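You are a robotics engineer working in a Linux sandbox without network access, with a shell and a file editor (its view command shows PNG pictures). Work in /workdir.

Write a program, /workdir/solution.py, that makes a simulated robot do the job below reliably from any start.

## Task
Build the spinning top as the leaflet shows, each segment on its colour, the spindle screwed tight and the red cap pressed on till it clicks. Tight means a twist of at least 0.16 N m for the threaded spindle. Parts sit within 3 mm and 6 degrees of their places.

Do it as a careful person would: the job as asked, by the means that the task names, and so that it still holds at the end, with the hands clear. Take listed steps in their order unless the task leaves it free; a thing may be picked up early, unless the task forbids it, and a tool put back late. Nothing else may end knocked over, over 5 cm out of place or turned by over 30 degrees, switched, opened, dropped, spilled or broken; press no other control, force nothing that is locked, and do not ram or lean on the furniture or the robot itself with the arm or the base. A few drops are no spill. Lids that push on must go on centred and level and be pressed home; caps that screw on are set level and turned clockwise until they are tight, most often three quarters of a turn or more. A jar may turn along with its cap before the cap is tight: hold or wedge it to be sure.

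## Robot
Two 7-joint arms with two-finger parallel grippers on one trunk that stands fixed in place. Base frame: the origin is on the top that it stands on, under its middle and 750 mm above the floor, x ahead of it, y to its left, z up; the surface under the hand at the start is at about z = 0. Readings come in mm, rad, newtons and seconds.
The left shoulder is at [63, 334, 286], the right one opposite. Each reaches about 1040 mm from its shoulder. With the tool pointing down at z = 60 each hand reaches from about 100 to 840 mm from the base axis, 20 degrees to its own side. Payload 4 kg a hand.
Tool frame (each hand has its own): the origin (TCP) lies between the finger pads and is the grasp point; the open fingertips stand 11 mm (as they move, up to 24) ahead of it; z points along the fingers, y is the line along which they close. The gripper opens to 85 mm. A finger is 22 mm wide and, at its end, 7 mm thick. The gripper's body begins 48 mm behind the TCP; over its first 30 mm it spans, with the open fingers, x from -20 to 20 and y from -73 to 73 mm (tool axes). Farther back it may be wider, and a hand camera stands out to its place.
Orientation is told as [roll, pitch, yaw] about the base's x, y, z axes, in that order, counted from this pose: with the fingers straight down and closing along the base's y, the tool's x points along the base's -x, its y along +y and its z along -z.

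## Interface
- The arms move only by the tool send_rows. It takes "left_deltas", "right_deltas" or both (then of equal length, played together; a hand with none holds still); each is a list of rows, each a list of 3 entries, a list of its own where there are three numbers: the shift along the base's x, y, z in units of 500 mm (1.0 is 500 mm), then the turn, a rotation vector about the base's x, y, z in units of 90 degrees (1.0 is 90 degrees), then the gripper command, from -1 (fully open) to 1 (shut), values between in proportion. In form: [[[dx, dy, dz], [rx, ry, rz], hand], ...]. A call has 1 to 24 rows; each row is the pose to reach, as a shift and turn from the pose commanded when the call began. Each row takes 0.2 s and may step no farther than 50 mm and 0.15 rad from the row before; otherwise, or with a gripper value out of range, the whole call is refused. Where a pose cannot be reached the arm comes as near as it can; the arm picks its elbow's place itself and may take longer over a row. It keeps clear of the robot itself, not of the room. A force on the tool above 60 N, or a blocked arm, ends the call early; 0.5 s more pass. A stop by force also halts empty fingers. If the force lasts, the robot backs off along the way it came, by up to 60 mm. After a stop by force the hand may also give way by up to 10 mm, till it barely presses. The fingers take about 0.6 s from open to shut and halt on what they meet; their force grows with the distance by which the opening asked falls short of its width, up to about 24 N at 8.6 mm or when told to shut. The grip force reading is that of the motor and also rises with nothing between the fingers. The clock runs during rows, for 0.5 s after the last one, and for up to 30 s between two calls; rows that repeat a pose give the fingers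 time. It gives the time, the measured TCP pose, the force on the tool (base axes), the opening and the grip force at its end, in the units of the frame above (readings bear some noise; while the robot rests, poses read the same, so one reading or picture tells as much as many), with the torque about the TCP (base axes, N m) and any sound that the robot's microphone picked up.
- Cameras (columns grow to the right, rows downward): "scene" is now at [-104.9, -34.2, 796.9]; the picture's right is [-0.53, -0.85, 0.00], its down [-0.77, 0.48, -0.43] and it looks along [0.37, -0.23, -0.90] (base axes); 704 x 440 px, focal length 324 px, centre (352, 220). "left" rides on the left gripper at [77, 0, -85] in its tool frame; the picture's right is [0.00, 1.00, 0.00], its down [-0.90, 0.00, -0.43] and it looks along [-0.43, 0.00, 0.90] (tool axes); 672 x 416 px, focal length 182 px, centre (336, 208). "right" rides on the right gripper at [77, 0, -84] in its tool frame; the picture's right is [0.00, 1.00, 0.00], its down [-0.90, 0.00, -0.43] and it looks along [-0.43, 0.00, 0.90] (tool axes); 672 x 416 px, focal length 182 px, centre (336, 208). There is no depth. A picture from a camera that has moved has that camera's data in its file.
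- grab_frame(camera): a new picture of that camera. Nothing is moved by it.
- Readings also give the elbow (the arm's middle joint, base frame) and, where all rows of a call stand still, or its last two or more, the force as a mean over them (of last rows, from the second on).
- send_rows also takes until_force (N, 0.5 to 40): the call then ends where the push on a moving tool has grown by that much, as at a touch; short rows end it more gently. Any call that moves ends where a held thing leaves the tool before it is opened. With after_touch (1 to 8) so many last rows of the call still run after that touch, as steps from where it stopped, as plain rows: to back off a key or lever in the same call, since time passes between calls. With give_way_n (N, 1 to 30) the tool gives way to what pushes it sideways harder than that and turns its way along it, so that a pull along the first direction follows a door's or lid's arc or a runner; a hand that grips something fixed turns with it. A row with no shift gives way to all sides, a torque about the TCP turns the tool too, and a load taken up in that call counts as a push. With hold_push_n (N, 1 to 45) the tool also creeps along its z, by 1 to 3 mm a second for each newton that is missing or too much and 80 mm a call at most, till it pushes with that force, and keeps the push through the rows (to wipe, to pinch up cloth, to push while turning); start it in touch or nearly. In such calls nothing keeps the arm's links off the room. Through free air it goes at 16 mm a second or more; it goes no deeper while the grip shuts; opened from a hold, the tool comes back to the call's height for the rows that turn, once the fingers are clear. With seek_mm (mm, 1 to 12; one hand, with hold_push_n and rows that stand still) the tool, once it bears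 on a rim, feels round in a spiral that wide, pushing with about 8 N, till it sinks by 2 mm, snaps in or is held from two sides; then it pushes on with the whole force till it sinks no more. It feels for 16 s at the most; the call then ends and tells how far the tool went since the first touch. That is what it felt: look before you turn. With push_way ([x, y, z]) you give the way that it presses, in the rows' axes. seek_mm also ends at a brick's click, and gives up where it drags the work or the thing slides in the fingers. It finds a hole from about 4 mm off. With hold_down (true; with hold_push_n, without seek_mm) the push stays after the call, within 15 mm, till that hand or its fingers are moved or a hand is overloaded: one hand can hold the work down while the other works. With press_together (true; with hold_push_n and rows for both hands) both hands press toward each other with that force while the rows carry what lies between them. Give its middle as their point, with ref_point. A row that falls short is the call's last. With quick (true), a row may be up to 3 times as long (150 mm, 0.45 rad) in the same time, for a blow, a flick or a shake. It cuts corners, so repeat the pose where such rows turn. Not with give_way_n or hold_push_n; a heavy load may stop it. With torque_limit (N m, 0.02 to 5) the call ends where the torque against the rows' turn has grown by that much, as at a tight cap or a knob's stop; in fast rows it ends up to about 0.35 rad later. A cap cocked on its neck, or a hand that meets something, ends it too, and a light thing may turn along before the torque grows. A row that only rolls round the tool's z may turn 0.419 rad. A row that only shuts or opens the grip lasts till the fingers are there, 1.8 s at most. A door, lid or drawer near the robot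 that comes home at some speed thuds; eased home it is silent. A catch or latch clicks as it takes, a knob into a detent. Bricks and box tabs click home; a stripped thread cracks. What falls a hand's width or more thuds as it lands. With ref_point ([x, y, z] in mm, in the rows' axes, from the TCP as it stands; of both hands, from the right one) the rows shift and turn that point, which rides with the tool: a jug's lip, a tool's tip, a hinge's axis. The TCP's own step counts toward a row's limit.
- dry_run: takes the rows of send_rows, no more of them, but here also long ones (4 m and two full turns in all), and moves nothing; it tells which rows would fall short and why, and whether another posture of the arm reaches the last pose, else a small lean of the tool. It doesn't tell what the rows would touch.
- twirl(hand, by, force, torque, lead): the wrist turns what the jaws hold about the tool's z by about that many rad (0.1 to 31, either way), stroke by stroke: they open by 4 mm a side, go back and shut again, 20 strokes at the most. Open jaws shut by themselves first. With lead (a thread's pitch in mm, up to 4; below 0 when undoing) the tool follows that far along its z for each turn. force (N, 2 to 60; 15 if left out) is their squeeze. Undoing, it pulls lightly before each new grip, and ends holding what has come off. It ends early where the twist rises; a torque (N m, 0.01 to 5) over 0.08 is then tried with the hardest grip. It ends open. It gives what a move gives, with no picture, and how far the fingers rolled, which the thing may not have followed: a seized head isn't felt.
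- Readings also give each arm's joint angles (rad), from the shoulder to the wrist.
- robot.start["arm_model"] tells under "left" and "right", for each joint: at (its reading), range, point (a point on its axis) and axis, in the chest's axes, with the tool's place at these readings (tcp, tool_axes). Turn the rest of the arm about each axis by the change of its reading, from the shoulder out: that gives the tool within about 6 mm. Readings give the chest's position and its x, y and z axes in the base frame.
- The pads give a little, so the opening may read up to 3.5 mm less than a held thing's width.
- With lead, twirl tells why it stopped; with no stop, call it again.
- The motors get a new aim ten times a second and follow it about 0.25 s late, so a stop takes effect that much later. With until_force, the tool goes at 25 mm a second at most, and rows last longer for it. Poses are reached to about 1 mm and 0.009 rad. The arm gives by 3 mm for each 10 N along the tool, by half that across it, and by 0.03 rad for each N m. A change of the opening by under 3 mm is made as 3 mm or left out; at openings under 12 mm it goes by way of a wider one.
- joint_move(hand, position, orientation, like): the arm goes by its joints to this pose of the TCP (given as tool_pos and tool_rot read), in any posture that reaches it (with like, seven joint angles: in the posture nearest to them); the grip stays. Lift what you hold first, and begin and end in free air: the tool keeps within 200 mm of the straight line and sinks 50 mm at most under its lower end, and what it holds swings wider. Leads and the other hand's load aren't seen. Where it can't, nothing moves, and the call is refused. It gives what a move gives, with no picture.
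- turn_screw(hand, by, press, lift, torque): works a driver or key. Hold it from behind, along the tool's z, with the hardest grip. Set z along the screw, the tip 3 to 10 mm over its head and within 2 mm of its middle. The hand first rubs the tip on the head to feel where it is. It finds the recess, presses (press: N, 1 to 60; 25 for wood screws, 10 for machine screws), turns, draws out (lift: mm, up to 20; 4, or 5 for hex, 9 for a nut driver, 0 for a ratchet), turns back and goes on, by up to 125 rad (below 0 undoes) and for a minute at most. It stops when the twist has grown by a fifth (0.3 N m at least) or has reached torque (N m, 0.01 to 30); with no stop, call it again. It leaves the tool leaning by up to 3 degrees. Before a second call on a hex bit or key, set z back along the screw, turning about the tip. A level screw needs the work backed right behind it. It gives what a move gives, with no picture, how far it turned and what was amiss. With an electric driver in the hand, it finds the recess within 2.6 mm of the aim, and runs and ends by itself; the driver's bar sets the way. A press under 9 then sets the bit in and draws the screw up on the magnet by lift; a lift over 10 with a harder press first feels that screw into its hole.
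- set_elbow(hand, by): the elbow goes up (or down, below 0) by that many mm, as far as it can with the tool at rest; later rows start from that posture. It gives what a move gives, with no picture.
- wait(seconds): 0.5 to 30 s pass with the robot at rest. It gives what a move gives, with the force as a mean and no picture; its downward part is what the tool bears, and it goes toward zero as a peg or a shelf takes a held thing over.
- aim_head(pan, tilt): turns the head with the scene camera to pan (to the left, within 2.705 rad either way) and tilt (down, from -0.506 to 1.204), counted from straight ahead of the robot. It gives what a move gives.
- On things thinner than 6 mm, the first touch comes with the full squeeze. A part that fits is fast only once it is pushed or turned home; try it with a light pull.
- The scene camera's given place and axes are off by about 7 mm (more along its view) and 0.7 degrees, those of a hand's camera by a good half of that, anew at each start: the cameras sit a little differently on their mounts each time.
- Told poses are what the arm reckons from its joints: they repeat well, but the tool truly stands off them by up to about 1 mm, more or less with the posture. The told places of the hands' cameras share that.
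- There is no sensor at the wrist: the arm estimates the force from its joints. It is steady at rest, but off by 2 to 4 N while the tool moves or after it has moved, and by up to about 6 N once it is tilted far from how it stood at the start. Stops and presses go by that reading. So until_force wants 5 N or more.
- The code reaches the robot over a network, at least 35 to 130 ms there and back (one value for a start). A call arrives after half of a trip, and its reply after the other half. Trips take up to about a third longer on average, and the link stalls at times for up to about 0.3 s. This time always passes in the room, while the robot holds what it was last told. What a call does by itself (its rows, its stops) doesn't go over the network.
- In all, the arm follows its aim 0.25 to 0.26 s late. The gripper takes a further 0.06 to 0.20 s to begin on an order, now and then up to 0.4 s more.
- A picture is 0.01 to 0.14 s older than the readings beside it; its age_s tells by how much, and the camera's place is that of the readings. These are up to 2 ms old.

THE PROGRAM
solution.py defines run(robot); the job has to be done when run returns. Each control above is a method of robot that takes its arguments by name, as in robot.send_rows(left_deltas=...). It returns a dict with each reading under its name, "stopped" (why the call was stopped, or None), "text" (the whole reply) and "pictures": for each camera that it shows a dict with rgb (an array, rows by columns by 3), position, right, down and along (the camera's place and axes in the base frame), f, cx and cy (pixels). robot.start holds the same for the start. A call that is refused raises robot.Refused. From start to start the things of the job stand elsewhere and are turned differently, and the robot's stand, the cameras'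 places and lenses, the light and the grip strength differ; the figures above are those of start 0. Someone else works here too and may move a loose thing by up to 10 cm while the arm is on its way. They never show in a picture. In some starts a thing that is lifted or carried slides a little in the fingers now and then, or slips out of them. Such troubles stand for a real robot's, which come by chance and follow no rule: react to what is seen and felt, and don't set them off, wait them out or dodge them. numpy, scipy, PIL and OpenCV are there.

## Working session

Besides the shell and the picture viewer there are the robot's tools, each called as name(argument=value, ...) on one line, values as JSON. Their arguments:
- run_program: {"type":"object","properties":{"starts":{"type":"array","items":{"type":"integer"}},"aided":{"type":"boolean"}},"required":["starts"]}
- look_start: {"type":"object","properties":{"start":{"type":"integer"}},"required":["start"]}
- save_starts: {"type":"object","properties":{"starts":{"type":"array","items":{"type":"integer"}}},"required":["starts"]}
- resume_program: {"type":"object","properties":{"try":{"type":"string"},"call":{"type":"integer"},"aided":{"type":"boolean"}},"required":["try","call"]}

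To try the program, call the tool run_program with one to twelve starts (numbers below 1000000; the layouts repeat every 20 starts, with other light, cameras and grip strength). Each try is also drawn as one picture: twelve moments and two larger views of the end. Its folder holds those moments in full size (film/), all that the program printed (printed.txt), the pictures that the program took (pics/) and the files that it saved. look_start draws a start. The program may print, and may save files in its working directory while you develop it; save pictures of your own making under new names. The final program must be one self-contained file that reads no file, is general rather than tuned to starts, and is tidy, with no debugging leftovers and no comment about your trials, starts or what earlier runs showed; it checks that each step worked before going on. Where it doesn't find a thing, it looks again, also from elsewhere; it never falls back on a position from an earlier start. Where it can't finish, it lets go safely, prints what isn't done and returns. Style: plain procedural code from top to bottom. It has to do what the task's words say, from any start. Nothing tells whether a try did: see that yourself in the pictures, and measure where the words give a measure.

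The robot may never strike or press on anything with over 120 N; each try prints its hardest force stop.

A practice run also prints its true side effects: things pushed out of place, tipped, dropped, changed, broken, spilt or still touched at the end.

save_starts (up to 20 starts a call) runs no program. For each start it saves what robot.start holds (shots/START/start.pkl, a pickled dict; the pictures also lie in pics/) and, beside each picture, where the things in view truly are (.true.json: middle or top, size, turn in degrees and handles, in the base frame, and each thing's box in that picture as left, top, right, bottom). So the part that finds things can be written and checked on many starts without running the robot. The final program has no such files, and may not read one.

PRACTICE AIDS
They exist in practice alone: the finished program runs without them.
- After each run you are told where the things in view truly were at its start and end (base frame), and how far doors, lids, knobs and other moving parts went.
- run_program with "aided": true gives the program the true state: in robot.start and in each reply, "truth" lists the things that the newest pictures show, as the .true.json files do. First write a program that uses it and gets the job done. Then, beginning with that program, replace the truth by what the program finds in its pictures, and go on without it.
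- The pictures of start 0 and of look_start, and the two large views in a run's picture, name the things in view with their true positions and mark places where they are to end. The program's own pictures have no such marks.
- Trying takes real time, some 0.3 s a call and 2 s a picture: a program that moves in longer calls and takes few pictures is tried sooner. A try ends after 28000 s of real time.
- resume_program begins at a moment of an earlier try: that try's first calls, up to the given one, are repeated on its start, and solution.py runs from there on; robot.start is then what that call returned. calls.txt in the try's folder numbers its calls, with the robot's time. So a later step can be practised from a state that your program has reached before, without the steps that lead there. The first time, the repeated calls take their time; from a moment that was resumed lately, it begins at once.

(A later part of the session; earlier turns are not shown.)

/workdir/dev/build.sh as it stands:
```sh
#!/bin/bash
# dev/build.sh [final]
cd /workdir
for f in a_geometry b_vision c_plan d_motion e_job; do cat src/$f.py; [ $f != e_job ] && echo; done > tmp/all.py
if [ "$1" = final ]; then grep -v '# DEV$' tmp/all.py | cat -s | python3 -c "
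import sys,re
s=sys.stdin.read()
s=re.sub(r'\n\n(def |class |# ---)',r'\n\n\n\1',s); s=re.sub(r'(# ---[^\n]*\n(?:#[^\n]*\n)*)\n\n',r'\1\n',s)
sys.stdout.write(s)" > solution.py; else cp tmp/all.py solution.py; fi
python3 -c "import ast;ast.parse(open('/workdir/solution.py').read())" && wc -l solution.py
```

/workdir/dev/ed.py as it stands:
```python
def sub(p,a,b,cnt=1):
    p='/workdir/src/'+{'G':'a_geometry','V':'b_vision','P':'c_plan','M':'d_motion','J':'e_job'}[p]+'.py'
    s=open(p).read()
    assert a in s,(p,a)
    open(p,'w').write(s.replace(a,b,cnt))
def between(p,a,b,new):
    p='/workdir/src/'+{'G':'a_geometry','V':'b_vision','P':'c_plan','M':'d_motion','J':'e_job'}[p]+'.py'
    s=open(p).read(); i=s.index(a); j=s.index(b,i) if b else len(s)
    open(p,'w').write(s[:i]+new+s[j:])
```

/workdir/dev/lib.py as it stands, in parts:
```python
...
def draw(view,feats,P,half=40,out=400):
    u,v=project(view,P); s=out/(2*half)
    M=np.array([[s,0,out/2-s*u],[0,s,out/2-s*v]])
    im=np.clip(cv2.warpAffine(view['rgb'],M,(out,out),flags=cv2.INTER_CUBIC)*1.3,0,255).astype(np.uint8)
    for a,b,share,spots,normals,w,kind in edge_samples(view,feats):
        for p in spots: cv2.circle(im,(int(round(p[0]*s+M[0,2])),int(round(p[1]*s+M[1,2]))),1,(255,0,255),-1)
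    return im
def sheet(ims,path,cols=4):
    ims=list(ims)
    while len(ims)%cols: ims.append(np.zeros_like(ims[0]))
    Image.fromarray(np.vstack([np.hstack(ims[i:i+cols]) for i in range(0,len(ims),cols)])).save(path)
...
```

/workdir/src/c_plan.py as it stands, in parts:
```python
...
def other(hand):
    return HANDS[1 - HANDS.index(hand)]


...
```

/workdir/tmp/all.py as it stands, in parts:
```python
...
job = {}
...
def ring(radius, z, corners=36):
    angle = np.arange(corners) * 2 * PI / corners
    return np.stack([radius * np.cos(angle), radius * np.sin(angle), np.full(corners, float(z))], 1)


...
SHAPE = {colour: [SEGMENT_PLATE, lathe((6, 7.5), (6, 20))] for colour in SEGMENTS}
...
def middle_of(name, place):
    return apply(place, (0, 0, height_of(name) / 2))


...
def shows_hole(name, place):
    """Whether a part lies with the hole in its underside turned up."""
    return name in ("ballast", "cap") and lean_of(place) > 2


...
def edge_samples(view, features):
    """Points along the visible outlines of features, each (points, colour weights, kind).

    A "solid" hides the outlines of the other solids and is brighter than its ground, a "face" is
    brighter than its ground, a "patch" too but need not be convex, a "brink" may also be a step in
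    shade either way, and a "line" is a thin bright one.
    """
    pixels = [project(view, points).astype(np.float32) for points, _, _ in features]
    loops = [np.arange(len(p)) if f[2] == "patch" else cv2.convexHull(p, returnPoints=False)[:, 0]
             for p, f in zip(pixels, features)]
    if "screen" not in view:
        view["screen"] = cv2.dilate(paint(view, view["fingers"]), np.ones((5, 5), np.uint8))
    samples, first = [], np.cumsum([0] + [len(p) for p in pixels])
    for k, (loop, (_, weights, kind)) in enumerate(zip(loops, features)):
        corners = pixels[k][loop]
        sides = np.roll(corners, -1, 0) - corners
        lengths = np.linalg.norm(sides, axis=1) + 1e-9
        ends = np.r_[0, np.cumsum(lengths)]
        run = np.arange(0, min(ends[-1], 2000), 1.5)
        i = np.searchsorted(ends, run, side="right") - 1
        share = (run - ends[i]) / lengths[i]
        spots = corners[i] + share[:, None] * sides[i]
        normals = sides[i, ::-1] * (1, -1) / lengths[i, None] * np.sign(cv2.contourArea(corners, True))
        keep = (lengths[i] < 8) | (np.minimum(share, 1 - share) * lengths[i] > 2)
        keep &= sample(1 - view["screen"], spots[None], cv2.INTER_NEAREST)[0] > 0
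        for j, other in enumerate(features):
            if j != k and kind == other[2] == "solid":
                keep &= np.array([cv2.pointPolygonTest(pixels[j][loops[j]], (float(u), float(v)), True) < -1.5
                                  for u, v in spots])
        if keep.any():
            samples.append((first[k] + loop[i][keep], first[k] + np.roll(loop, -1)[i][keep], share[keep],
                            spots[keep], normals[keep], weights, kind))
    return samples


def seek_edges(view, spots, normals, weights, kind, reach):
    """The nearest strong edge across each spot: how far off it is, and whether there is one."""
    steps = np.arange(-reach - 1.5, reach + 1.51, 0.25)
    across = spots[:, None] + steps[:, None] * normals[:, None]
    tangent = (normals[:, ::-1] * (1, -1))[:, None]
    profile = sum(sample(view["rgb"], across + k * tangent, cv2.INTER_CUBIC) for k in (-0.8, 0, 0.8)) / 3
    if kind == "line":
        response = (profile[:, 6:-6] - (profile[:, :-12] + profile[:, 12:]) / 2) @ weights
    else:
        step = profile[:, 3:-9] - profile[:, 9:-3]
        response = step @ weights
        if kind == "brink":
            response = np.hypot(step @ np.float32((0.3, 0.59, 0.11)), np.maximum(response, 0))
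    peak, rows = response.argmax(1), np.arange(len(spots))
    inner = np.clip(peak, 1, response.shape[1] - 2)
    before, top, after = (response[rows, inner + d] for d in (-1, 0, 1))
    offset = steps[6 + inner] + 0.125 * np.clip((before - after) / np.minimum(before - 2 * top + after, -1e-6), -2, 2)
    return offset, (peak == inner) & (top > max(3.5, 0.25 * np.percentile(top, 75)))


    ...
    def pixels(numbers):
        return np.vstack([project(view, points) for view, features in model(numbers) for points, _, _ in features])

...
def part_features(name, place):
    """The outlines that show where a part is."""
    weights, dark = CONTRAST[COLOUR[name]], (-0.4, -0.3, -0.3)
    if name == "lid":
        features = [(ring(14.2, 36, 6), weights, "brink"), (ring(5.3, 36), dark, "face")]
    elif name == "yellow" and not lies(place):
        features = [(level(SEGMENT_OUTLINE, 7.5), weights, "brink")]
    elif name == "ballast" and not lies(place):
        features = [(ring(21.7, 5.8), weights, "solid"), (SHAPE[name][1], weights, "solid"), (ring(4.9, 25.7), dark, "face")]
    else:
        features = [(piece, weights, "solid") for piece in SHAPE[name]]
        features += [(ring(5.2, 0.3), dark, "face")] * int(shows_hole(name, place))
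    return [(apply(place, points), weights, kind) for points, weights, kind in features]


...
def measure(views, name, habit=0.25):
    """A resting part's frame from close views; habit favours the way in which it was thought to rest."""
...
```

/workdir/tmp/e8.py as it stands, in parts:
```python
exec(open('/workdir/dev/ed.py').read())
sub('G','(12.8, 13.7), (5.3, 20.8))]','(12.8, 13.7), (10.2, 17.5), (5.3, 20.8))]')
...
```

View /workdir/tmp/a.png

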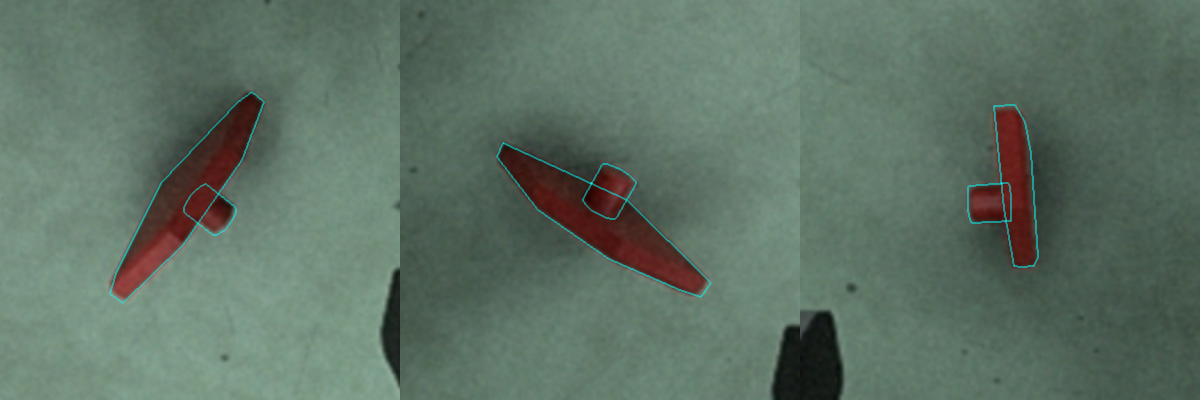

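run_program(starts=[13,2], aided=true)

```text
start 13: the program ran to its end; ended at 1045 s after 599 calls; force stops 0; side effects: none; picture: runs/020_start13/film.png
truly, at the start (base frame, mm): ballast weight middle [322.0, 76.0, 13.0], turned 96.0 degrees; colour segment middle [390.0, 188.0, 10.0], turned 90.0 degrees; colour segment middle [113.0, 105.0, 10.0], turned -98.0 degrees; colour segment middle [140.0, -26.0, 10.0], turned -62.0 degrees; dome lid middle [289.0, -425.0, 18.0], turned -101.0 degrees; threaded spindle middle [131.0, -240.0, 10.0], turned -123.0 degrees; end cap middle [259.0, -282.0, 11.0], turned 29.0 degrees; leaflet middle [533.0, -141.0, 133.0], turned -91.0 degrees; spinning top body middle [293.0, -90.0, 62.0], turned -90.0 degrees; wafer cone middle [387.0, -832.0, 49.0], turned -90.0 degrees; wafer rim middle [277.0, -815.0, 9.0], turned -98.0 degrees; wafer cone middle [387.0, -900.0, 49.0], turned -90.0 degrees; wooden cone stand middle [387.0, -900.0, 33.0], turned -90.0 degrees
truly, at the end (base frame, mm): ballast weight middle [293.0, -89.0, 68.0], turned -144.0 degrees; colour segment middle [294.0, -120.0, 74.0], turned -91.0 degrees; colour segment middle [319.0, -75.0, 74.0], turned 30.0 degrees; colour segment middle [268.0, -74.0, 74.0], turned 151.0 degrees; dome lid middle [293.0, -90.0, 86.0], turned 90.0 degrees; grip sleeve middle [293.0, -90.0, 139.0], turned 9.0 degrees; threaded spindle middle [293.0, -90.0, 137.0], turned -6.0 degrees; end cap middle [293.0, -90.0, 172.0], turned 149.0 degrees
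Setback: the spindle does not come tight
The top is built.

start 2: the program ran to its end; ended at 850 s after 562 calls; force stops 0; side effects: none; picture: runs/020_start2/film.png
truly, at the start (base frame, mm): ballast weight middle [387.0, 185.0, 13.0], turned -157.0 degrees; colour segment middle [422.0, 286.0, 10.0], turned 49.0 degrees; colour segment middle [185.0, 346.0, 10.0], turned -138.0 degrees; colour segment middle [62.0, 122.0, 10.0], turned -140.0 degrees; dome lid middle [338.0, -146.0, 18.0], turned -53.0 degrees; grip sleeve middle [284.0, 114.0, 19.0], turned 17.0 degrees; threaded spindle middle [106.0, -106.0, 10.0], turned 26.0 degrees; end cap middle [366.0, -344.0, 11.0], turned 107.0 degrees; spinning top body middle [293.0, 10.0, 62.0], turned -90.0 degrees; leaflet middle [537.0, -25.0, 133.0], turned -90.0 degrees
truly, at the end (base frame, mm): ballast weight middle [331.0, 209.0, 14.0], turned 43.0 degrees; colour segment middle [422.0, 286.0, 10.0], turned 49.0 degrees; colour segment middle [185.0, 346.0, 10.0], turned -138.0 degrees; colour segment middle [62.0, 122.0, 10.0], turned -140.0 degrees; dome lid middle [338.0, -146.0, 18.0], turned -53.0 degrees; grip sleeve middle [284.0, 114.0, 19.0], turned 17.0 degrees; threaded spindle middle [106.0, -106.0, 10.0], turned 26.0 degrees; end cap middle [366.0, -344.0, 11.0], turned 107.0 degrees; wafer cone middle [387.0, -732.0, 49.0], turned -90.0 degrees; wafer rim middle [277.0, -715.0, 9.0], turned -98.0 degrees; wafer cone middle [387.0, -800.0, 49.0], turned -90.0 degrees
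Setback: the ballast slipped out of the fingers
Setback: the ballast slipped out of the fingers
Setback: the ballast is not where it was seen
Setback: the ballast is not where it was seen
Setback: the ballast is not where it was seen
Setback: the ballast is not to be seen
Setback: the ballast is not where it was seen
Setback: the ballast is not where it was seen
Not done: ballast, red, yellow, blue, lid, spindle, sleeve, cap
```

```bash
cd /workdir && cut -c1-240 runs/020_start2/log.txt | head -70; grep -n -i "twirl\|SETBACK\|start " runs/020_start13/log.txt | cut -c1-330; cat tmp/c1.txt
```

```text
calibrated left [ 1.46 -2.85  1.32] [-0.08 -0.04 -0.11] [293.52   9.82   0.02] -89.75 0.97 51.8
calibrated right [-1.89  0.36 -0.4 ] [-0.37 -0.1  -0.01] [292.25  11.12  -0.01] -90.13 0.96 83.1
search ('ballast', 'red', 'yellow', 'blue', 'lid', 'spindle', 'sleeve', 'cap') {'lid': [340.0, -146.0], 'blue': [67.0, 120.0], 'sleeve': [285.0, 112.0], 'yellow': [185.0, 345.0], 'spindle': [78.0, -109.0], 'red': [418.0, 282.0], 'cap': [369
search ['ballast'] {'lid': [340.0, -146.0], 'blue': [67.0, 120.0], 'yellow': [185.0, 345.0], 'red': [417.0, 282.0], 'spindle': [77.0, -109.0], 'sleeve': [285.0, 113.0], 'cap': [373.0, -342.0], 'ballast': [387.0, 185.0]}
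plan ballast left 15 0 fit [387.11, 184.66, 34.4, 0.21, 0.0]
  measure ballast 1 [([387.02, 184.92, 0.0], 0, 0, 1.08), ([387.0, 184.9, 0.0], -3, 0, 1.08)] 98.2 ('TRUE', [387.0, 185.0, 13.0], -157.0, 0)
  closer [-0.21 -0.23] 0.82 ('TRUE', [387.0, 185.0, 13.0], -157.0, 0)
  gripped 18.7 41.2 [1.9 0.1 0.4]
  held [-0.63  0.09 34.81] 0.75 ('TRUE', [0.1, -0.3, 0.0], 0, -154.1)
SETBACK the ballast slipped out of the fingers 106.2
  away [array([387.1 , 184.9 ,  64.6 ,   0.22,  -0.  ])] 106.2
  rests [('t weight', [387.0, 186.0, 13.0], -155.0, 0)]
  after [ 0.58  0.18 55.  ] 0.28 ('TRUE', [387.0, 186.0, 13.0], -155.0, 0)
search ['ballast'] {'lid': [340.0, -144.0], 'blue': [67.0, 120.0], 'yellow': [185.0, 346.0], 'sleeve': [285.0, 113.0], 'spindle': [77.0, -109.0], 'red': [418.0, 282.0], 'cap': [373.0, -342.0], 'ballast': [387.0, 186.0]}
  measure ballast 3 [([386.94, 185.4, 0.0], 0, 0, 0.87), ([386.94, 185.4, 0.0], 0, 0, 0.87)] 170.2 ('TRUE', [387.0, 186.0, 13.0], -155.0, 0)
plan ballast right 0 0 fit [386.94, 185.4, 34.4, 0.05, 0.0]
  measure ballast 1 [([385.37, 186.96, 0.0], 3, 0, 1.18), ([385.42, 186.96, 0.0], 0, 0, 1.17)] 192.2 ('TRUE', [387.0, 186.0, 13.0], -155.0, 0)
  closer [-0.04 -0.22] 0.83 ('TRUE', [387.0, 186.0, 13.0], -155.0, 0)
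  gripped 19.3 40.2 [1.7 0.4 3.2]
  held [-0.58  0.76 34.36] 0.67 ('TRUE', [-1.7, -1.3, 0.0], 0, -157.9)
    > send_rows [('heard', 'thud')] 207.2
SETBACK the ballast slipped out of the fingers 207.2
  away [array([366.6 ,  79.6 , 161.3 ,  -2.08,  -0.  ])] 207.2
  rests [('t weight', [345.0, 120.0, 15.0], 92.0, 124)]
  after [-0.26 -0.23 55.  ] 0.36 ('TRUE', [345.0, 120.0, 15.0], 92.0, 124)
search ['ballast'] {'lid': [340.0, -146.0], 'sleeve': [285.0, 113.0], 'blue': [67.0, 120.0], 'yellow': [185.0, 346.0], 'red': [420.0, 283.0], 'spindle': [78.0, -109.0], 'cap': [373.0, -342.0], 'ballast': [344.0, 106.0]}
  measure ballast 3 [([355.6, 120.51, 21.16], -183, 123, 0.47)] 281.7 ('TRUE', [345.0, 120.0, 15.0], 92.0, 124)
plan ballast left 0 -15 -15 [356.22, 120.48, 31.23, 3.09, -0.26]
  measure ballast 1 [([355.15, 118.67, 21.16], -178, 123, 0.92), ([353.93, 121.03, 21.16], -161, 123, 0.91)] 292.9 ('TRUE', [345.0, 120.0, 15.0], 92.0, 124)
  closer [-0.79 -0.19] 0.58 ('TRUE', [345.0, 120.0, 15.0], 92.0, 124)
  gripped 43.9 40.4 [0.3 0.8 0.8]
  held [1.01 0.32 9.9 ] 0.72 ('TRUE', [0.8, -2.0, -1.2], 123, 87.9)
  aside [339.01 201.34  30.98   2.36  -0.26]
  hold 43.9 0.78 0.74 [0.  0.2 0. ] [ 0.  0. -0.] 308.9 ('TRUE', [0.5, -1.6, -0.5], 123, 86.8) 
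  down [-0.61 -0.54  0.42] [1.2 0.3 0.9] True
  measure ballast 3 [([337.56, 199.89, 21.16], -239, 123, 0.48), ([337.78, 199.97, 21.16], -238, 123, 0.46)] 337.1 ('TRUE', [331.0, 209.0, 14.0], 43.0, 123)
plan ballast right 180 -30 70 [332.67, 208.15, 31.67, 5.25, -0.53]
  measure ballast 1 [] 357.8 ('TRUE', [331.0, 209.0, 14.0], 43.0, 123)
SETBACK the ballast is not where it was seen 357.8
  away [array([333.1 , 208.8 , 101.7 ,  -1.04,  -0.53])] 357.8
  rests [('t weight', [331.0, 209.0, 14.0], 43.0, 123)]
search ['ballast'] {'lid': [340.0, -144.0], 'blue': [67.0, 121.0], 'yellow': [185.0, 346.0], 'sleeve': [285.0, 113.0], 'red': [417.0, 282.0], 'spindle': [77.0, -109.0], 'cap': [373.0, -342.0], 'ballast': [336.0, 215.0]}
  measure ballast 3 [] 413.4 ('TRUE', [331.0, 209.0, 14.0], 43.0, 123)
SETBACK the ballast is not where it was seen 413.4
  away [array([335.1 , 214.2 ,  99.6 ,   0.79,   0.  ])] 413.4
  rests [('t weight', [331.0, 209.0, 14.0], 43.0, 123)]
  after [ 0.31  0.18 55.  ] 0.27 ('TRUE', [331.0, 209.0, 14.0], 43.0, 123)
  no travel left [299.3  501.3  380.2   -2.53   0.  ] [151.27 651.97 270.     4.44   0.  ] [  64.24 -108.85]
  no travel left [299.2  501.4  380.1   -2.53   0.  ] [ 20.48   6.75 270.     1.44   0.  ] [ 64.14 -27.95]
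  no travel right [ 270.1  -537.6   380.1    -3.91    0.01] [ 20.48  -6.75 270.     4.84   0.  ] [148.99 -27.95]
  no travel left [300.1  501.4  380.1   -2.53  -0.  ] [-74.33 634.07 270.     5.14   0.  ] [ 63.94 -88.39]
search ['ballast'] {'lid': [339.0, -146.0], 'blue': [67.0, 120.0], 'yellow': [185.0, 346.0], 'sleeve': [285.0, 113.0], 'red': [417.0, 282.0], 'spindle': [78.0, -109.0], 'cap': [373.0, -342.0], 'ballast': [81.0, -5.0]}
  measure ballast 3 [] 546.1 ('TRUE', [331.0, 209.0, 14.0], 43.0, 123)
SETBACK the ballast is not where it was seen 546.1
  away [array([81.1 , -4.7 , 99.9 , -3.66, -0.  ])] 546.1
  rests [('t weight', [331.0, 209.0, 14.0], 43.0, 123)]
  after [-0.27  0.22 55.  ] 0.31 ('TRUE', [331.0, 209.0, 14.0], 43.0, 123)
  no travel left [300.5  501.   379.5   -2.53   0.  ] [151.27 651.97 270.     4.44   0.  ] [  64.25 -108.85]
  no travel left [300.5  501.   379.5   -2.53   0.  ] [ 20.48   6.75 270.     1.44   0.  ] [ 64.25 -27.95]
  no travel right [ 269.7  -538.1   379.6    -3.92   -0.  ] [ 20.48  -6.75 270.     4.84   0.  ] [148.51 -27.95]
  no travel left [299.4  501.2  379.8   -2.53  -0.  ] [-74.33 634.07 270.     5.14   0.  ] [ 63.82 -88.39]
search ['ballast'] {'lid': [340.0, -146.0], 'blue': [67.0, 120.0], 'yellow': [185.0, 346.0], 'sleeve': [285.0, 113.0], 'red': [417.0, 282.0], 'spindle': [78.0, -109.0], 'cap': [373.0, -342.0]}
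SETBACK the ballast is not to be seen 658.0
  away [] 658.0
  rests [('t weight', [331.0, 209.0, 14.0], 43.0, 123)]
  after [-0.3   0.32 55.  ] 0.31 ('TRUE', [331.0, 209.0, 14.0], 43.0, 123)
search ['ballast'] {'lid': [340.0, -146.0], 'blue': [67.0, 120.0], 'sleeve': [285.0, 113.0], 'yellow': [185.0, 346.0], 'spindle': [78.0, -109.0], 'red': [419.0, 285.0], 'cap': [373.0, -342.0], 'ballast': [336.0, 216.0]}
  measure ballast 3 [] 713.6 ('TRUE', [331.0, 209.0, 14.0], 43.0, 123)
SETBACK the ballast is not where it was seen 713.6
  away [array([335.2 , 215.  , 100.3 ,   0.79,  -0.  ])] 713.6
102:  start [294.1  -88.6  141.4   -2.09  -0.  ] [0.716, 0.316, -0.098, 2.103, 0.044, 0.73, 0.213]
103:    > twirl [('heard', 'thud'), ('fingers rolled', 7.505), ('strokes', 3)] 488.5
104:  twirl the grip shut on nothing 7.5 [293.6  -87.   142.5   -3.31  -0.01] [1.346, 0.36, 0.703, 2.117, -0.333, 0.782, -0.599] [(-38.0, 10.0), (-90.0, 62.0)]
105:    > twirl [('fingers rolled', 0.0), ('strokes', 0)] 496.1
106:  twirl the jaws are shut, and hold nothing 0.0 [293.4  -89.9  139.8   -2.09  -0.  ] [1.098, 0.319, 0.382, 2.124, -0.182, 0.731, 0.459] [(-38.0, 10.0), (-90.0, 62.0)]
107:    > twirl [('fingers rolled', 0.0), ('strokes', 0)] 501.4
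108:  twirl the jaws are shut, and hold nothing 0.0 [292.6  -90.8  139.5   -2.09   0.  ] [1.105, 0.314, 0.382, 2.133, -0.173, 0.721, 0.447] [(-38.0, 10.0), (-90.0, 62.0)]
109:    > twirl [('fingers rolled', 0.0), ('strokes', 0)] 506.8
110:  twirl the jaws are shut, and hold nothing 0.0 [294.   -90.2  139.7   -2.09   0.  ] [1.098, 0.318, 0.38, 2.128, -0.175, 0.724, 0.449] [(-38.0, 10.0), (-90.0, 62.0)]
111:    > twirl [('fingers rolled', 0.0), ('strokes', 0)] 512.0
112:  twirl the jaws are shut, and hold nothing 0.0 [292.8  -90.8  139.7   -2.09   0.  ] [1.098, 0.314, 0.379, 2.131, -0.173, 0.723, 0.447] [(-38.0, 10.0), (-90.0, 62.0)]
113:    > twirl [('fingers rolled', 0.0), ('strokes', 0)] 517.4
114:  twirl the jaws are shut, and hold nothing 0.0 [292.9  -90.1  139.8   -2.09  -0.  ] [1.094, 0.318, 0.375, 2.126, -0.173, 0.728, 0.445] [(-38.0, 10.0), (-90.0, 62.0)]
115:    > twirl [('fingers rolled', 0.0), ('strokes', 0)] 522.7
116:  twirl the jaws are shut, and hold nothing 0.0 [294.6  -90.2  139.8   -2.08  -0.  ] [1.086, 0.319, 0.37, 2.122, -0.175, 0.73, 0.456] [(-38.0, 10.0), (-90.0, 62.0)]
117:    > twirl [('fingers rolled', 0.0), ('strokes', 0)] 528.0
118:  twirl the jaws are shut, and hold nothing 0.0 [293.6  -91.1  139.8   -2.08   0.  ] [1.084, 0.316, 0.368, 2.126, -0.173, 0.728, 0.454] [(-38.0, 10.0), (-90.0, 62.0)]
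119:    > twirl [('fingers rolled', 0.0), ('strokes', 0)] 533.3
120:  twirl the jaws are shut, and hold nothing 0.0 [293.9  -91.1  139.7   -2.08   0.  ] [1.084, 0.314, 0.367, 2.129, -0.169, 0.723, 0.45] [(-38.0, 10.0), (-90.0, 62.0)]
121:    > twirl [('fingers rolled', 0.0), ('strokes', 0)] 538.6
122:  twirl the jaws are shut, and hold nothing 0.0 [293.9  -90.3  139.7   -2.08   0.  ] [1.084, 0.316, 0.363, 2.128, -0.169, 0.723, 0.449] [(-38.0, 10.0), (-90.0, 62.0)]
123:    > twirl [('fingers rolled', 0.0), ('strokes', 0)] 543.9
124:  twirl the jaws are shut, and hold nothing 0.0 [293.2  -90.9  139.7   -2.08   0.  ] [1.082, 0.312, 0.361, 2.131, -0.168, 0.721, 0.447] [(-38.0, 10.0), (-90.0, 62.0)]
125:    > twirl [('fingers rolled', 0.0), ('strokes', 0)] 549.2
126:  twirl the jaws are shut, and hold nothing 0.0 [294.   -90.3  139.6   -2.09   0.  ] [1.077, 0.318, 0.36, 2.124, -0.171, 0.728, 0.443] [(-38.0, 10.0), (-90.0, 62.0)]
127:SETBACK the spindle does not come tight 552.5
151:  start [293.4  -90.1  138.3   -3.93  -0.  ] [1.162, 0.579, 0.154, 1.644, -0.103, 0.927, -0.183]
152:    > twirl [('fingers rolled', 16.406), ('strokes', 6)] 789.7
153:  twirl None 16.4 [293.1  -90.3  135.5   -1.48  -0.01] [0.447, 0.867, -1.093, 1.627, 0.815, 1.159, 2.883] [(159.0, 141.0), (-90.0, 62.0)]
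154:    > twirl [('fingers rolled', 16.406), ('strokes', 6)] 865.0
155:  twirl None 16.4 [292.9  -90.1  134.4   -1.49  -0.01] [0.469, 0.852, -1.065, 1.634, 0.815, 1.15, 2.885] [(-59.0, 138.0), (-90.0, 62.0)]
156:    > twirl [('fingers rolled', 5.079), ('strokes', 4)] 907.1
157:  twirl the twist at the wrist rose to the torque asked for 5.1 [292.8  -89.5  133.9    1.01  -0.  ] [0.925, 0.599, -0.211, 1.644, 0.152, 0.915, 0.932] [(-5.0, 137.0), (-90.0, 62.0)]
158:    > twirl [('fingers rolled', 0.192), ('strokes', 2)] 923.6
159:  twirl the twist at the wrist rose to the torque asked for 0.2 [293.3  -90.5  133.9   -4.37   0.  ] [1.056, 0.585, -0.007, 1.648, 0.003, 0.908, 0.168] [(-6.0, 137.0), (-90.0, 62.0)]
start 12 [293.  10.   0.] [580.  -12.   -0.2] [ -40.  750. -600.  670.]
red (90, -30) 61s
|1122  1| |112  11| |1112111| |X XX 1 |
red (90, 30) 69s
|1112  1| |112  11| |X112111| |X 2X 1 |
red (90, 180) 76s
|1112  2| |111  11| |1121211| |1 21 1 |
```

```bash
cd /workdir && sed -n 78,103p runs/020_start13/log.txt | cut -c1-260; sed -n 128,151p runs/020_start13/log.txt | cut -c1-260; cat dev/kept.py; ls runs/020_start2/*.pkl | head -50 | xargs -n1 basename | tr '\n' ' '
```

```text
  measure spindle 1 [([147.67, -212.89, 15.64], -123, 100, 1.16), ([147.7, -212.89, 15.64], -123, 100, 1.16)] 349.7 ('TRUE', [131.0, -240.0, 10.0], -123.0, 100)
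  closer [-0.31  0.22] 0.86 ('TRUE', [131.0, -240.0, 10.0], -123.0, 100)
  gripped 9.9 22.9 [-0.8  0.8  0.7]
  held [30.98 -0.75  6.42] 0.54 ('TRUE', [0.1, 0.8, -0.1], 100, 171.9)
  aside [188.33  66.07  29.9    1.31  -0.26]
  hold 9.9 0.84 0.84 [0.  0.1 0. ] [0. 0. 0.] 365.7 ('TRUE', [-0.3, 0.6, -0.8], 100, 171.3) 
  down [-0.03 -0.27 -0.6 ] [-0.7  1.1  3.8] False
plan spindle right 180 -30 70 [192.65, 80.28, 28.71, 4.46, -0.52]
  measure spindle 1 [([181.68, 38.84, 15.64], 75, 100, 1.2), ([181.71, 39.03, 15.64], 75, 100, 1.19)] 390.9 ('TRUE', [189.0, 71.0, 10.0], 54.0, 100)
  closer [ 0.3  -0.03] 0.94 ('TRUE', [189.0, 71.0, 10.0], 54.0, 100)
  gripped 9.9 22.9 [0.5 0.7 1.8]
  held [-32.68  -0.14  33.27] 0.75 ('TRUE', [0.6, -1.1, -0.5], 100, 136.2)
  aside [140.03 140.29  42.14   0.     1.22]
  hold 9.5 0.50 0.81 [-0.9  0.   0.3] [-0.  0. -0.] 411.9 ('TRUE', [-1.2, -0.2, 1.2], 1, -169.9) 
  down [-0.23 -0.09  0.36] [-1.4  0.7  2.1] True
plan spindle right 0 0 fit [119.79, 140.12, 27.52, -3.14, 0.0]
  measure spindle 1 [([119.92, 140.47, 0.0], 3, 0, 1.25), ([119.9, 140.47, 0.0], -180, 0, 1.24)] 431.7 ('TRUE', [119.0, 141.0, 33.0], 10.0, 0)
  closer [ 0.07 -0.  ] 0.99 ('TRUE', [119.0, 141.0, 33.0], 10.0, 0)
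  gripped 26.2 22.1 [-0.3  0.5  1.9]
  held [-2.23 -0.14 27.93] 0.93 ('TRUE', [-0.9, -0.4, 0.0], 0, -169.9)
  hold 26.2 0.91 0.97 [0.  0.1 0.7] [-0.  0.  0.] 445.0 ('TRUE', [-0.2, -0.8, -0.5], 0, -169.5) 
  over [-0.05 -0.13 20.09] 447.1
  down [293.48 -90.12 115.17] [-0.5  1.3  2.7] and): the force on the tool changed by as muc 26.2 448.8
  down [292.78 -90.52 113.47] [-0.7  2.1 -2.1] and): the force on the tool changed by as muc 26.2 450.0
  start [294.1  -88.6  141.4   -2.09  -0.  ] [0.716, 0.316, -0.098, 2.103, 0.044, 0.73, 0.213]
    > twirl [('heard', 'thud'), ('fingers rolled', 7.505), ('strokes', 3)] 488.5
  away [array([294.1 , -90.1 , 139.5 ,  -2.08,  -0.  ])] 552.5
  rests [(' spindle', [334.0, 23.0, 10.0], -38.0, 100)]
  after [  0.74   0.47 112.71] 0.22 ('TRUE', [334.0, 23.0, 10.0], -38.0, 100)
  colour 0.0
search ['spindle'] {'spindle': [314.0, -4.0], 'cap': [258.0, -283.0], 'sleeve': [99.0, -406.0]}
  measure spindle 3 [([315.1, -3.7, 15.64], 55, 100, 0.89), ([315.11, -3.7, 15.64], 55, 100, 0.89)] 617.3 ('TRUE', [334.0, 23.0, 10.0], -38.0, 100)
plan spindle right 180 -30 70 [340.26, 31.6, 28.71, 4.09, -0.52]
  measure spindle 1 [([316.5, -3.59, 15.64], 55, 100, 1.01), ([316.64, -3.46, 15.64], 55, 100, 0.99)] 639.0 ('TRUE', [334.0, 23.0, 10.0], -38.0, 100)
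  closer [-0.1  0.1] 0.7 ('TRUE', [334.0, 23.0, 10.0], -38.0, 100)
  gripped 9.9 22.6 [ 0.6 -0.1  1.9]
  held [-32.86  -0.34  33.94] 0.46 ('TRUE', [-1.4, -0.8, -0.5], 99, 87.1)
  aside [450.02 180.14  42.54   2.88   1.22]
  hold 9.9 0.71 0.96 [-0.7  0.   0.3] [-0.  0. -0.] 658.5 ('TRUE', [-0.8, 0.2, -1.2], 1, -74.8) 
  down [-0.22 -0.24 -0.74] [-1.8 -2.3  3.4] False
  measure spindle 3 [([470.07, 174.5, 0.0], -3, 0, 0.93), ([470.04, 174.47, 0.0], -6, 0, 0.93)] 695.6 ('TRUE', [471.0, 175.0, 33.0], -90.0, 0)
plan spindle left 45 0 fit [470.07, 174.5, 27.52, 0.52, 0.0]
  measure spindle 1 [([470.36, 174.5, 0.0], -3, 0, 1.25), ([470.36, 174.49, 0.0], -15, 0, 1.25)] 699.3 ('TRUE', [471.0, 175.0, 33.0], -90.0, 0)
  closer [-0.1  -0.13] 0.99 ('TRUE', [471.0, 175.0, 33.0], -90.0, 0)
  gripped 27.0 22.8 [-1.  -1.7  0.2]
  held [-0.08 -0.61 26.96] 0.86 ('TRUE', [-0.9, 0.5, -0.0], 0, -74.8)
  hold 27.0 0.93 0.88 [-0.  -0.1  0.2] [-0.  0. -0.] 717.9 ('TRUE', [0.1, -0.5, 0.3], 0, -74.7) 
  over [-0.06  0.08 81.52] 719.9
  down [293.82 -89.57 111.34] [-0.4  0.4  0.9] nd): the force on the tool changed by as much 27.0 726.5
  start [293.4  -90.1  138.3   -3.93  -0.  ] [1.162, 0.579, 0.154, 1.644, -0.103, 0.927, -0.183]
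exec(open('/workdir/dev/lib.py').read())
# kept.py <run glob e.g. 010_start12> <regex> half size
run=sys.argv[1]; pat=sys.argv[2] if len(sys.argv)>2 else ''; half=int(sys.argv[3]) if len(sys.argv)>3 else 75; size=int(sys.argv[4]) if len(sys.argv)>4 else 300
import re
ims=[]
for r in run.split(','):
  for f in sorted(glob.glob(f'runs/{r}/k*.pkl')):
    if not re.search(pat,f.split('/')[-1]): continue
    v,n,p,b=pickle.load(open(f,'rb')); v['rgb']=v['rgb'].astype(np.float32)
    if 'after' in f and p[2,3]<1: p=frame(UP*SEAT_Z[n])@p
    im=draw(v,part_features(n,p),middle_of(n,p),half,size); cv2.putText(im,f.split('/')[-2][2:]+' '+f.split('/')[-1][:-4],(4,14),0,.4,(255,255,0)); ims.append(im)
print(len(ims))
sheet(ims[:40],'tmp/a.png',max(1,1400//size))
k01_ballast_measure.pkl k02_ballast_measure.pkl k03_ballast_grip.pkl k04_ballast_after.pkl k05_ballast_after.pkl k06_ballast_after.pkl k07_ballast_inspect.pkl k08_ballast_inspect.pkl k09_ballast_inspect.pkl k10_ballast_measure.pkl k11_ballast_measure.pkl k12_ballast_grip.pkl k13_ballast_after.pkl k14_ballast_after.pkl k15_ballast_after.pkl k16_ballast_inspect.pkl k17_ballast_inspect.pkl k18_ballast_inspect.pkl k19_ballast_measure.pkl k20_ballast_measure.pkl k21_ballast_grip.pkl k22_ballast_hold.pkl k23_ballast_inspect.pkl k24_ballast_inspect.pkl k25_ballast_inspect.pkl k26_ballast_measure.pkl k27_ballast_inspect.pkl k28_ballast_inspect.pkl k29_ballast_inspect.pkl k30_ballast_after.pkl k31_ballast_after.pkl k32_ballast_after.pkl k33_ballast_inspect.pkl k34_ballast_inspect.pkl k35_ballast_inspect.pkl k36_ballast_after.pkl k37_ballast_after.pkl k38_ballast_after.pkl k39_ballast_after.pkl k40_ballast_after.pkl k41_ballast_after.pkl k42_ballast_inspect.pkl k43_ballast_inspect.pkl k44_ballast_inspect.pkl k45_ballast_after.pkl k46_ballast_after.pkl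 k47_ballast_after.pkl k48_ballast_inspect.pkl k49_ballast_inspect.pkl k50_ballast_inspect.pkl 
```

```bash
cd /workdir && for r in runs/01[4-9]_* runs/020_*; do [ -f $r/log.txt ] && grep -B3 "^  start" $r/log.txt | grep "down \[" | cut -c1-60 | sed "s|^|$(basename $r) |"; done; python3 dev/kept.py 020_start2 'k(1[6-9]|2[0-9]|3[345])_ballast_(insp|meas)' 50 280
```

```text
017_start11   down [292.95 -89.44 111.54] [0.6 0.7 1.8] and): the force 
017_start8   down [243.25 160.29 112.7 ] [-0.4  0.9 -1.2] and): the for
017_start9   down [294.73  10.94 111.38] [ 1.6 -2.8  0.7] and): the for
018_start10   down [142.97  10.5  111.72] [0.4 1.9 1. ] nd): the force o
018_start12   down [292.66  10.58 111.59] [1.6 0.9 0.7] nd): the force o
018_start13   down [293.79 -89.78 111.42] [ 1.1 -0.3  1.4] nd): the forc
018_start14   down [292.72 110.07 111.75] [ 1.4 -1.1  3.2] and): it sank
018_start15   down [293.95 210.78 111.77] [ 2.7 -0.8  6.5] None 26.5 447
018_start16   down [292.15  10.48 111.18] [0.4 2.  3.7] and): the force 
019_start10   down [143.33  10.62 111.56] [-0.7  3.8  0.9] nd): the forc
019_start14   down [293.5  109.32 112.  ] [ 3.2 -1.2  0.8] and): the for
019_start17   down [291.91 109.95 113.08] [ 0.8  1.6 -2.3] and): the for
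019_start18   down [291.59 -40.49 111.39] [ 0.2 -1.2  2.1] and): the for
019_start19   down [292.01  12.66 114.49] [-1.1 -9.   9.9] None 26.5 465
019_start19   down [292.72  13.48 111.19] [-0.1 -9.3 15.9] None 26.5 466
020_start13   down [293.48 -90.12 115.17] [-0.5  1.3  2.7] and): the for
020_start13   down [292.78 -90.52 113.47] [-0.7  2.1 -2.1] and): the for
020_start13   down [293.82 -89.57 111.34] [-0.4  0.4  0.9] nd): the forc
15
```

View /workdir/tmp/a.png

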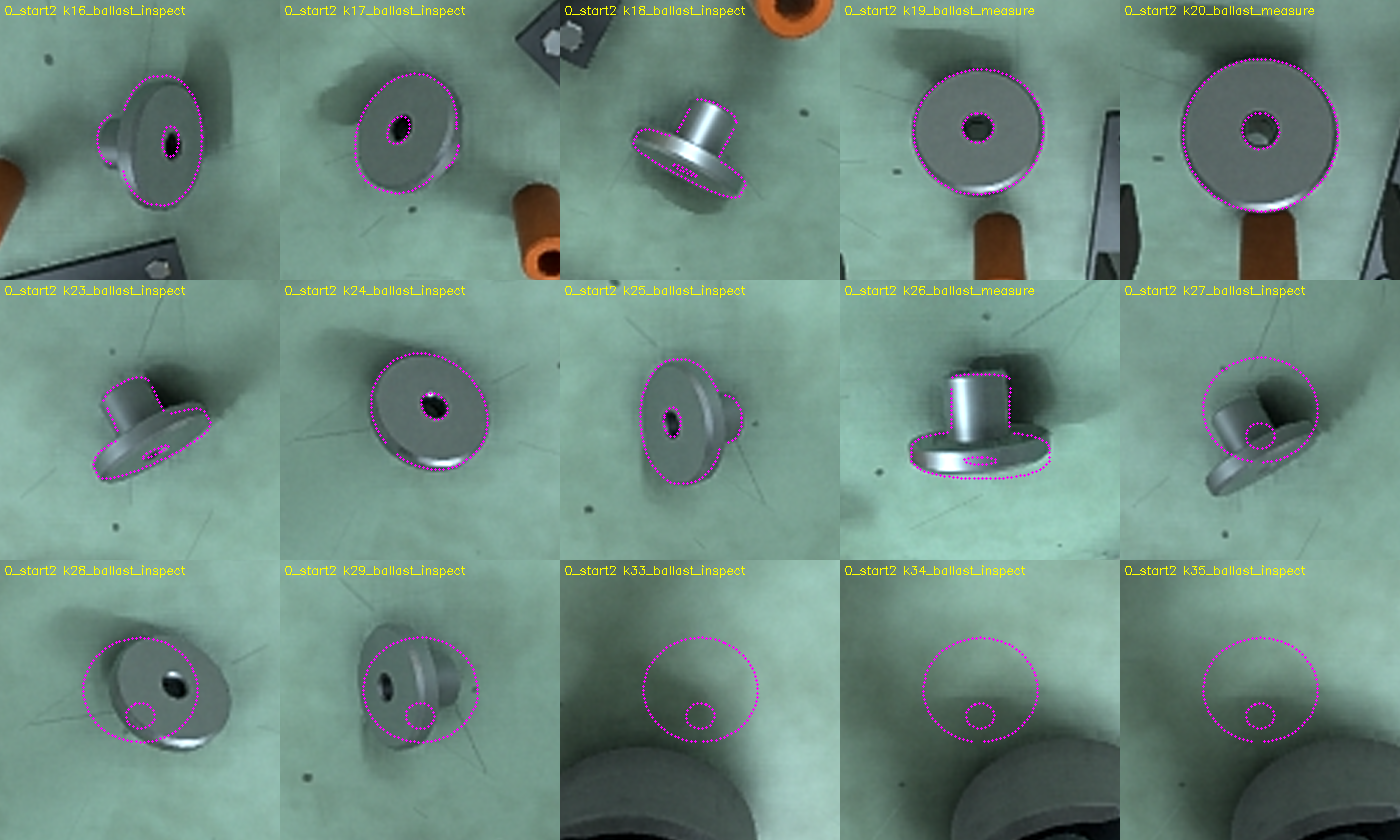

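```bash
cd /workdir && cat dev/lib.py; python3 - <<'E'
exec(open('/workdir/dev/ed.py').read())
sub('V','''    A "solid" hides the outlines of the other solids and is brighter than its ground, a "face" is
    brighter than its ground, a "patch" too but need not be convex, a "brink" may also be a step in
    shade either way, and a "line" is a thin bright one.
''','''    A "solid" hides the outlines of the other solids and is brighter than its ground. So is a "face",
    which shows from one side only, and a "patch", which need not be convex. A "brink" may also be a
    step in shade either way, "metal" is a solid with such brinks, and a "line" is a thin bright one.
''')
sub('V','''        corners = pixels[k][loop]
        sides''','''        if kind == "face" and cv2.contourArea(pixels[k], True) > -12:
            continue
        corners = pixels[k][loop]
        sides''')
sub('V','''if j != k and kind == other[2] == "solid":''','''if j != k and kind == other[2] in ("solid", "metal"):''')
sub('V','''        if kind == "brink":''','''        if kind in ("brink", "metal"):''')
sub('V','''        features = [(piece, weights, "solid") for piece in SHAPE[name]]
        features += [(ring(5.2, 0.3), dark, "face")] * int(shows_hole(name, place))''','''        features = [(piece, weights, "metal" if name == "ballast" else "solid") for piece in SHAPE[name]]
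        features += [(ring(5.2, 0.3)[::-1], dark, "face")] * int(shows_hole(name, place))''')
E
dev/build.sh
cat > tmp/t5.py <<'E'
exec(open('/workdir/dev/lib.py').read())
import time
def log(*a): print(*a)
def keep(*a): pass
def load(ids):
    K=[pickle.load(open(glob.glob('runs/020_start2/k%02d_*'%i)[0],'rb')) for i in ids]
    return [dict(k[0],rgb=k[0]['rgb'].astype(np.float32)) for k in K],K[0]
ims=[]
for ids in ([16,17,18],[19],[20],[23,24,25],[26],[27,28,29],[42,43,44],[48,49,50]):
    views,K=load(ids)
    job.update(K[3]); job.update(things={'ballast':K[2]},unsure={'ballast'},sightings=[],mistakes=[],loose=['ballast'],reading={'clock':0})
    t=time.time()
    try: p=measure(views,'ballast',0.0)
    except Setback as e: print(e); p=K[2]
    print(ids,round(time.time()-t,1),middle_of('ballast',p).round(1))
    ims+=[draw(v,part_features('ballast',p),middle_of('ballast',p),36,350) for v in views]
sheet(ims[:16],'tmp/a.png',4)
E
python3 tmp/t5.py
```

```text
import sys,json,pickle,time,glob
exec(''.join(open(f'/workdir/src/{n}.py').read() for n in('a_geometry','b_vision','c_plan','d_motion')))
np.set_printoptions(precision=2,suppress=True,linewidth=200)
from PIL import Image
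def draw(view,feats,P,half=40,out=400):
    u,v=project(view,P); s=out/(2*half)
    M=np.array([[s,0,out/2-s*u],[0,s,out/2-s*v]])
    im=np.clip(cv2.warpAffine(view['rgb'],M,(out,out),flags=cv2.INTER_CUBIC)*1.3,0,255).astype(np.uint8)
    for a,b,share,spots,normals,w,kind in edge_samples(view,feats):
        for p in spots: cv2.circle(im,(int(round(p[0]*s+M[0,2])),int(round(p[1]*s+M[1,2]))),1,(255,0,255),-1)
    return im
def sheet(ims,path,cols=4):
    ims=list(ims)
    while len(ims)%cols: ims.append(np.zeros_like(ims[0]))
    Image.fromarray(np.vstack([np.hstack(ims[i:i+cols]) for i in range(0,len(ims),cols)])).save(path)
def pic_view(path,mount=np.zeros(6)):
    j=json.load(open(path.replace('.png','.json'))); rgb=np.array(Image.open(path).convert('RGB')).astype(np.float32)
    told=frame(j['position'],np.stack([j[k] for k in('right','down','along')],1))
    cam=path.split('_')[-1][:-4]
    return mounted({'rgb':rgb,'told':told,'f':j['f'],'camera':cam,'centre':np.array([j['cx'],j['cy']])-.5,'arms':[],'fingers':[]},np.array(mount,float))

def offline(s):
    d=pickle.load(open(f'/workdir/shots/{s}/start.pkl','rb')); job.clear()
    job.update({'reading':d,'arm model':d['arm_model'],'mount':{c:np.zeros(6) for c in('scene','left','right')},'body':{},'top':116})
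    job['tool in camera']={h:np.linalg.inv(told_frame(d['pictures'][h]))@tool_frame(h) for h in HANDS}
    return d
1808 solution.pyTraceback (most recent call last):
  File "/workdir/tmp/t5.py", line 13, in <module>
    try: p=measure(views,'ballast',0.0)
           ^^^^^^^
NameError: name 'measure' is not defined
```

View /workdir/tmp/a.png

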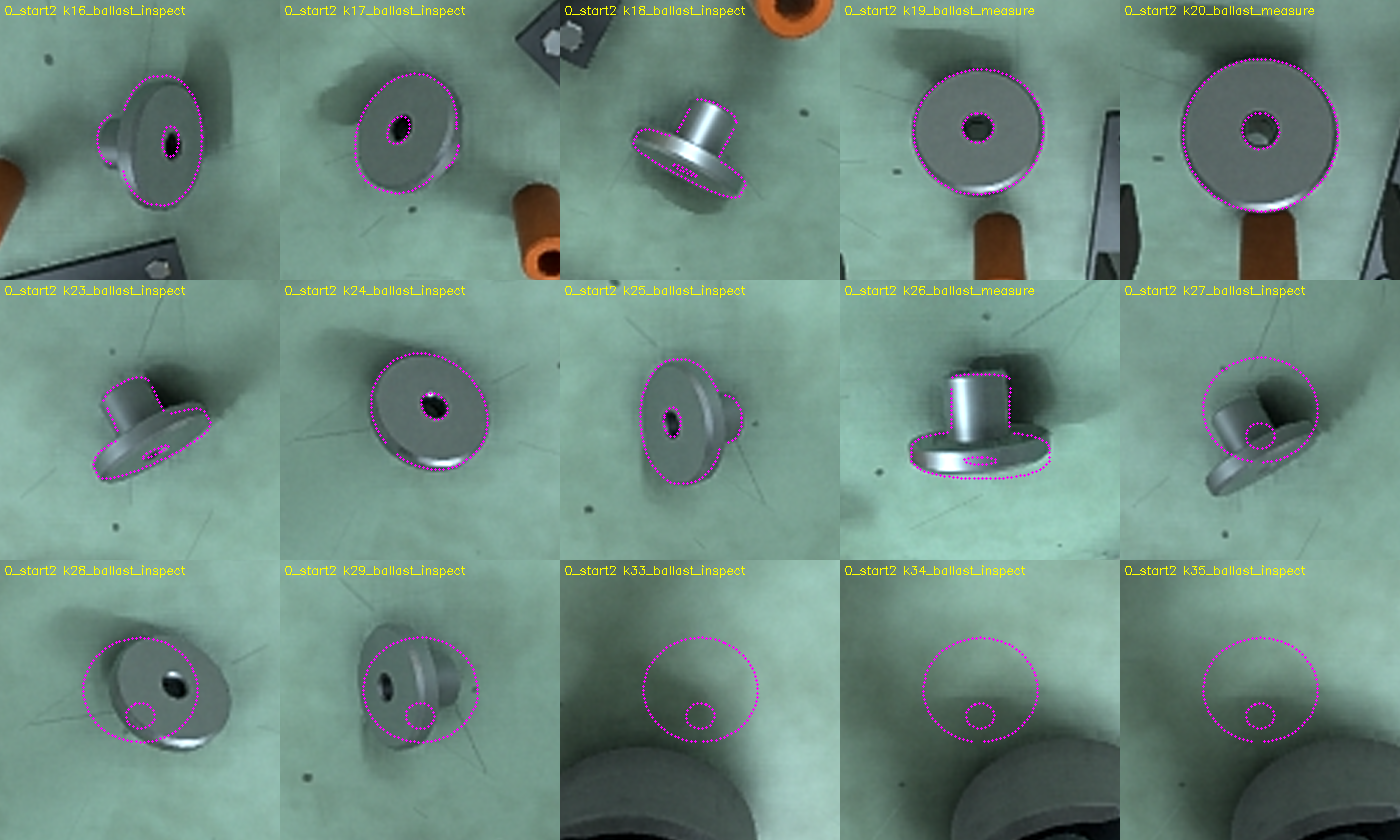

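```bash
cd /workdir && sed -i "s/'c_plan','d_motion')))/'c_plan','d_motion','e_job')))/" dev/lib.py && python3 tmp/t5.py
```

```text
  measure ballast 3 [([355.42, 119.02, 21.16], -183, 123, 0.72), ([355.47, 119.07, 21.16], -182, 123, 0.7)] 0 ('TRUE', [345.0, 120.0, 15.0], 92.0, 124)
[16, 17, 18] 0.6 [344.5 119.5  14.1]
  measure ballast 1 [([354.81, 118.8, 21.16], -178, 123, 0.8), ([354.74, 118.79, 21.16], -179, 123, 0.77)] 0 ('TRUE', [345.0, 120.0, 15.0], 92.0, 124)
[19] 0.2 [343.9 118.5  14.1]
  measure ballast 1 [([354.29, 118.78, 21.16], -178, 123, 0.89), ([354.32, 118.81, 21.16], -177, 123, 0.89)] 0 ('TRUE', [345.0, 120.0, 15.0], 92.0, 124)
[20] 0.2 [343.4 118.4  14.1]
  measure ballast 3 [([338.01, 200.46, 21.16], -232, 123, 0.64), ([338.02, 200.45, 21.16], -232, 123, 0.64)] 0 ('TRUE', [331.0, 209.0, 14.0], 43.0, 123)
[23, 24, 25] 1.0 [331.3 209.   14.1]
  measure ballast 1 [([336.05, 202.56, 21.16], -235, 123, 0.6)] 0 ('TRUE', [331.0, 209.0, 14.0], 43.0, 123)
[26] 0.2 [329.8 211.5  14.1]
  measure ballast 3 [([338.15, 200.41, 21.16], -231, 123, 0.62), ([338.05, 200.31, 21.16], -232, 123, 0.62)] 0 ('TRUE', [331.0, 209.0, 14.0], 43.0, 123)
[27, 28, 29] 1.0 [331.2 208.8  14.1]
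  measure ballast 3 [([337.92, 200.51, 21.16], -233, 123, 0.64), ([338.35, 200.58, 21.16], -231, 123, 0.59)] 0 ('TRUE', [331.0, 209.0, 14.0], 43.0, 123)
[42, 43, 44] 1.0 [331.4 209.2  14.1]
  measure ballast 3 [] 0 ('TRUE', [331.0, 209.0, 14.0], 43.0, 123)
the ballast is not where it was seen
[48, 49, 50] 0.2 [80.6 -5.2 13. ]
```

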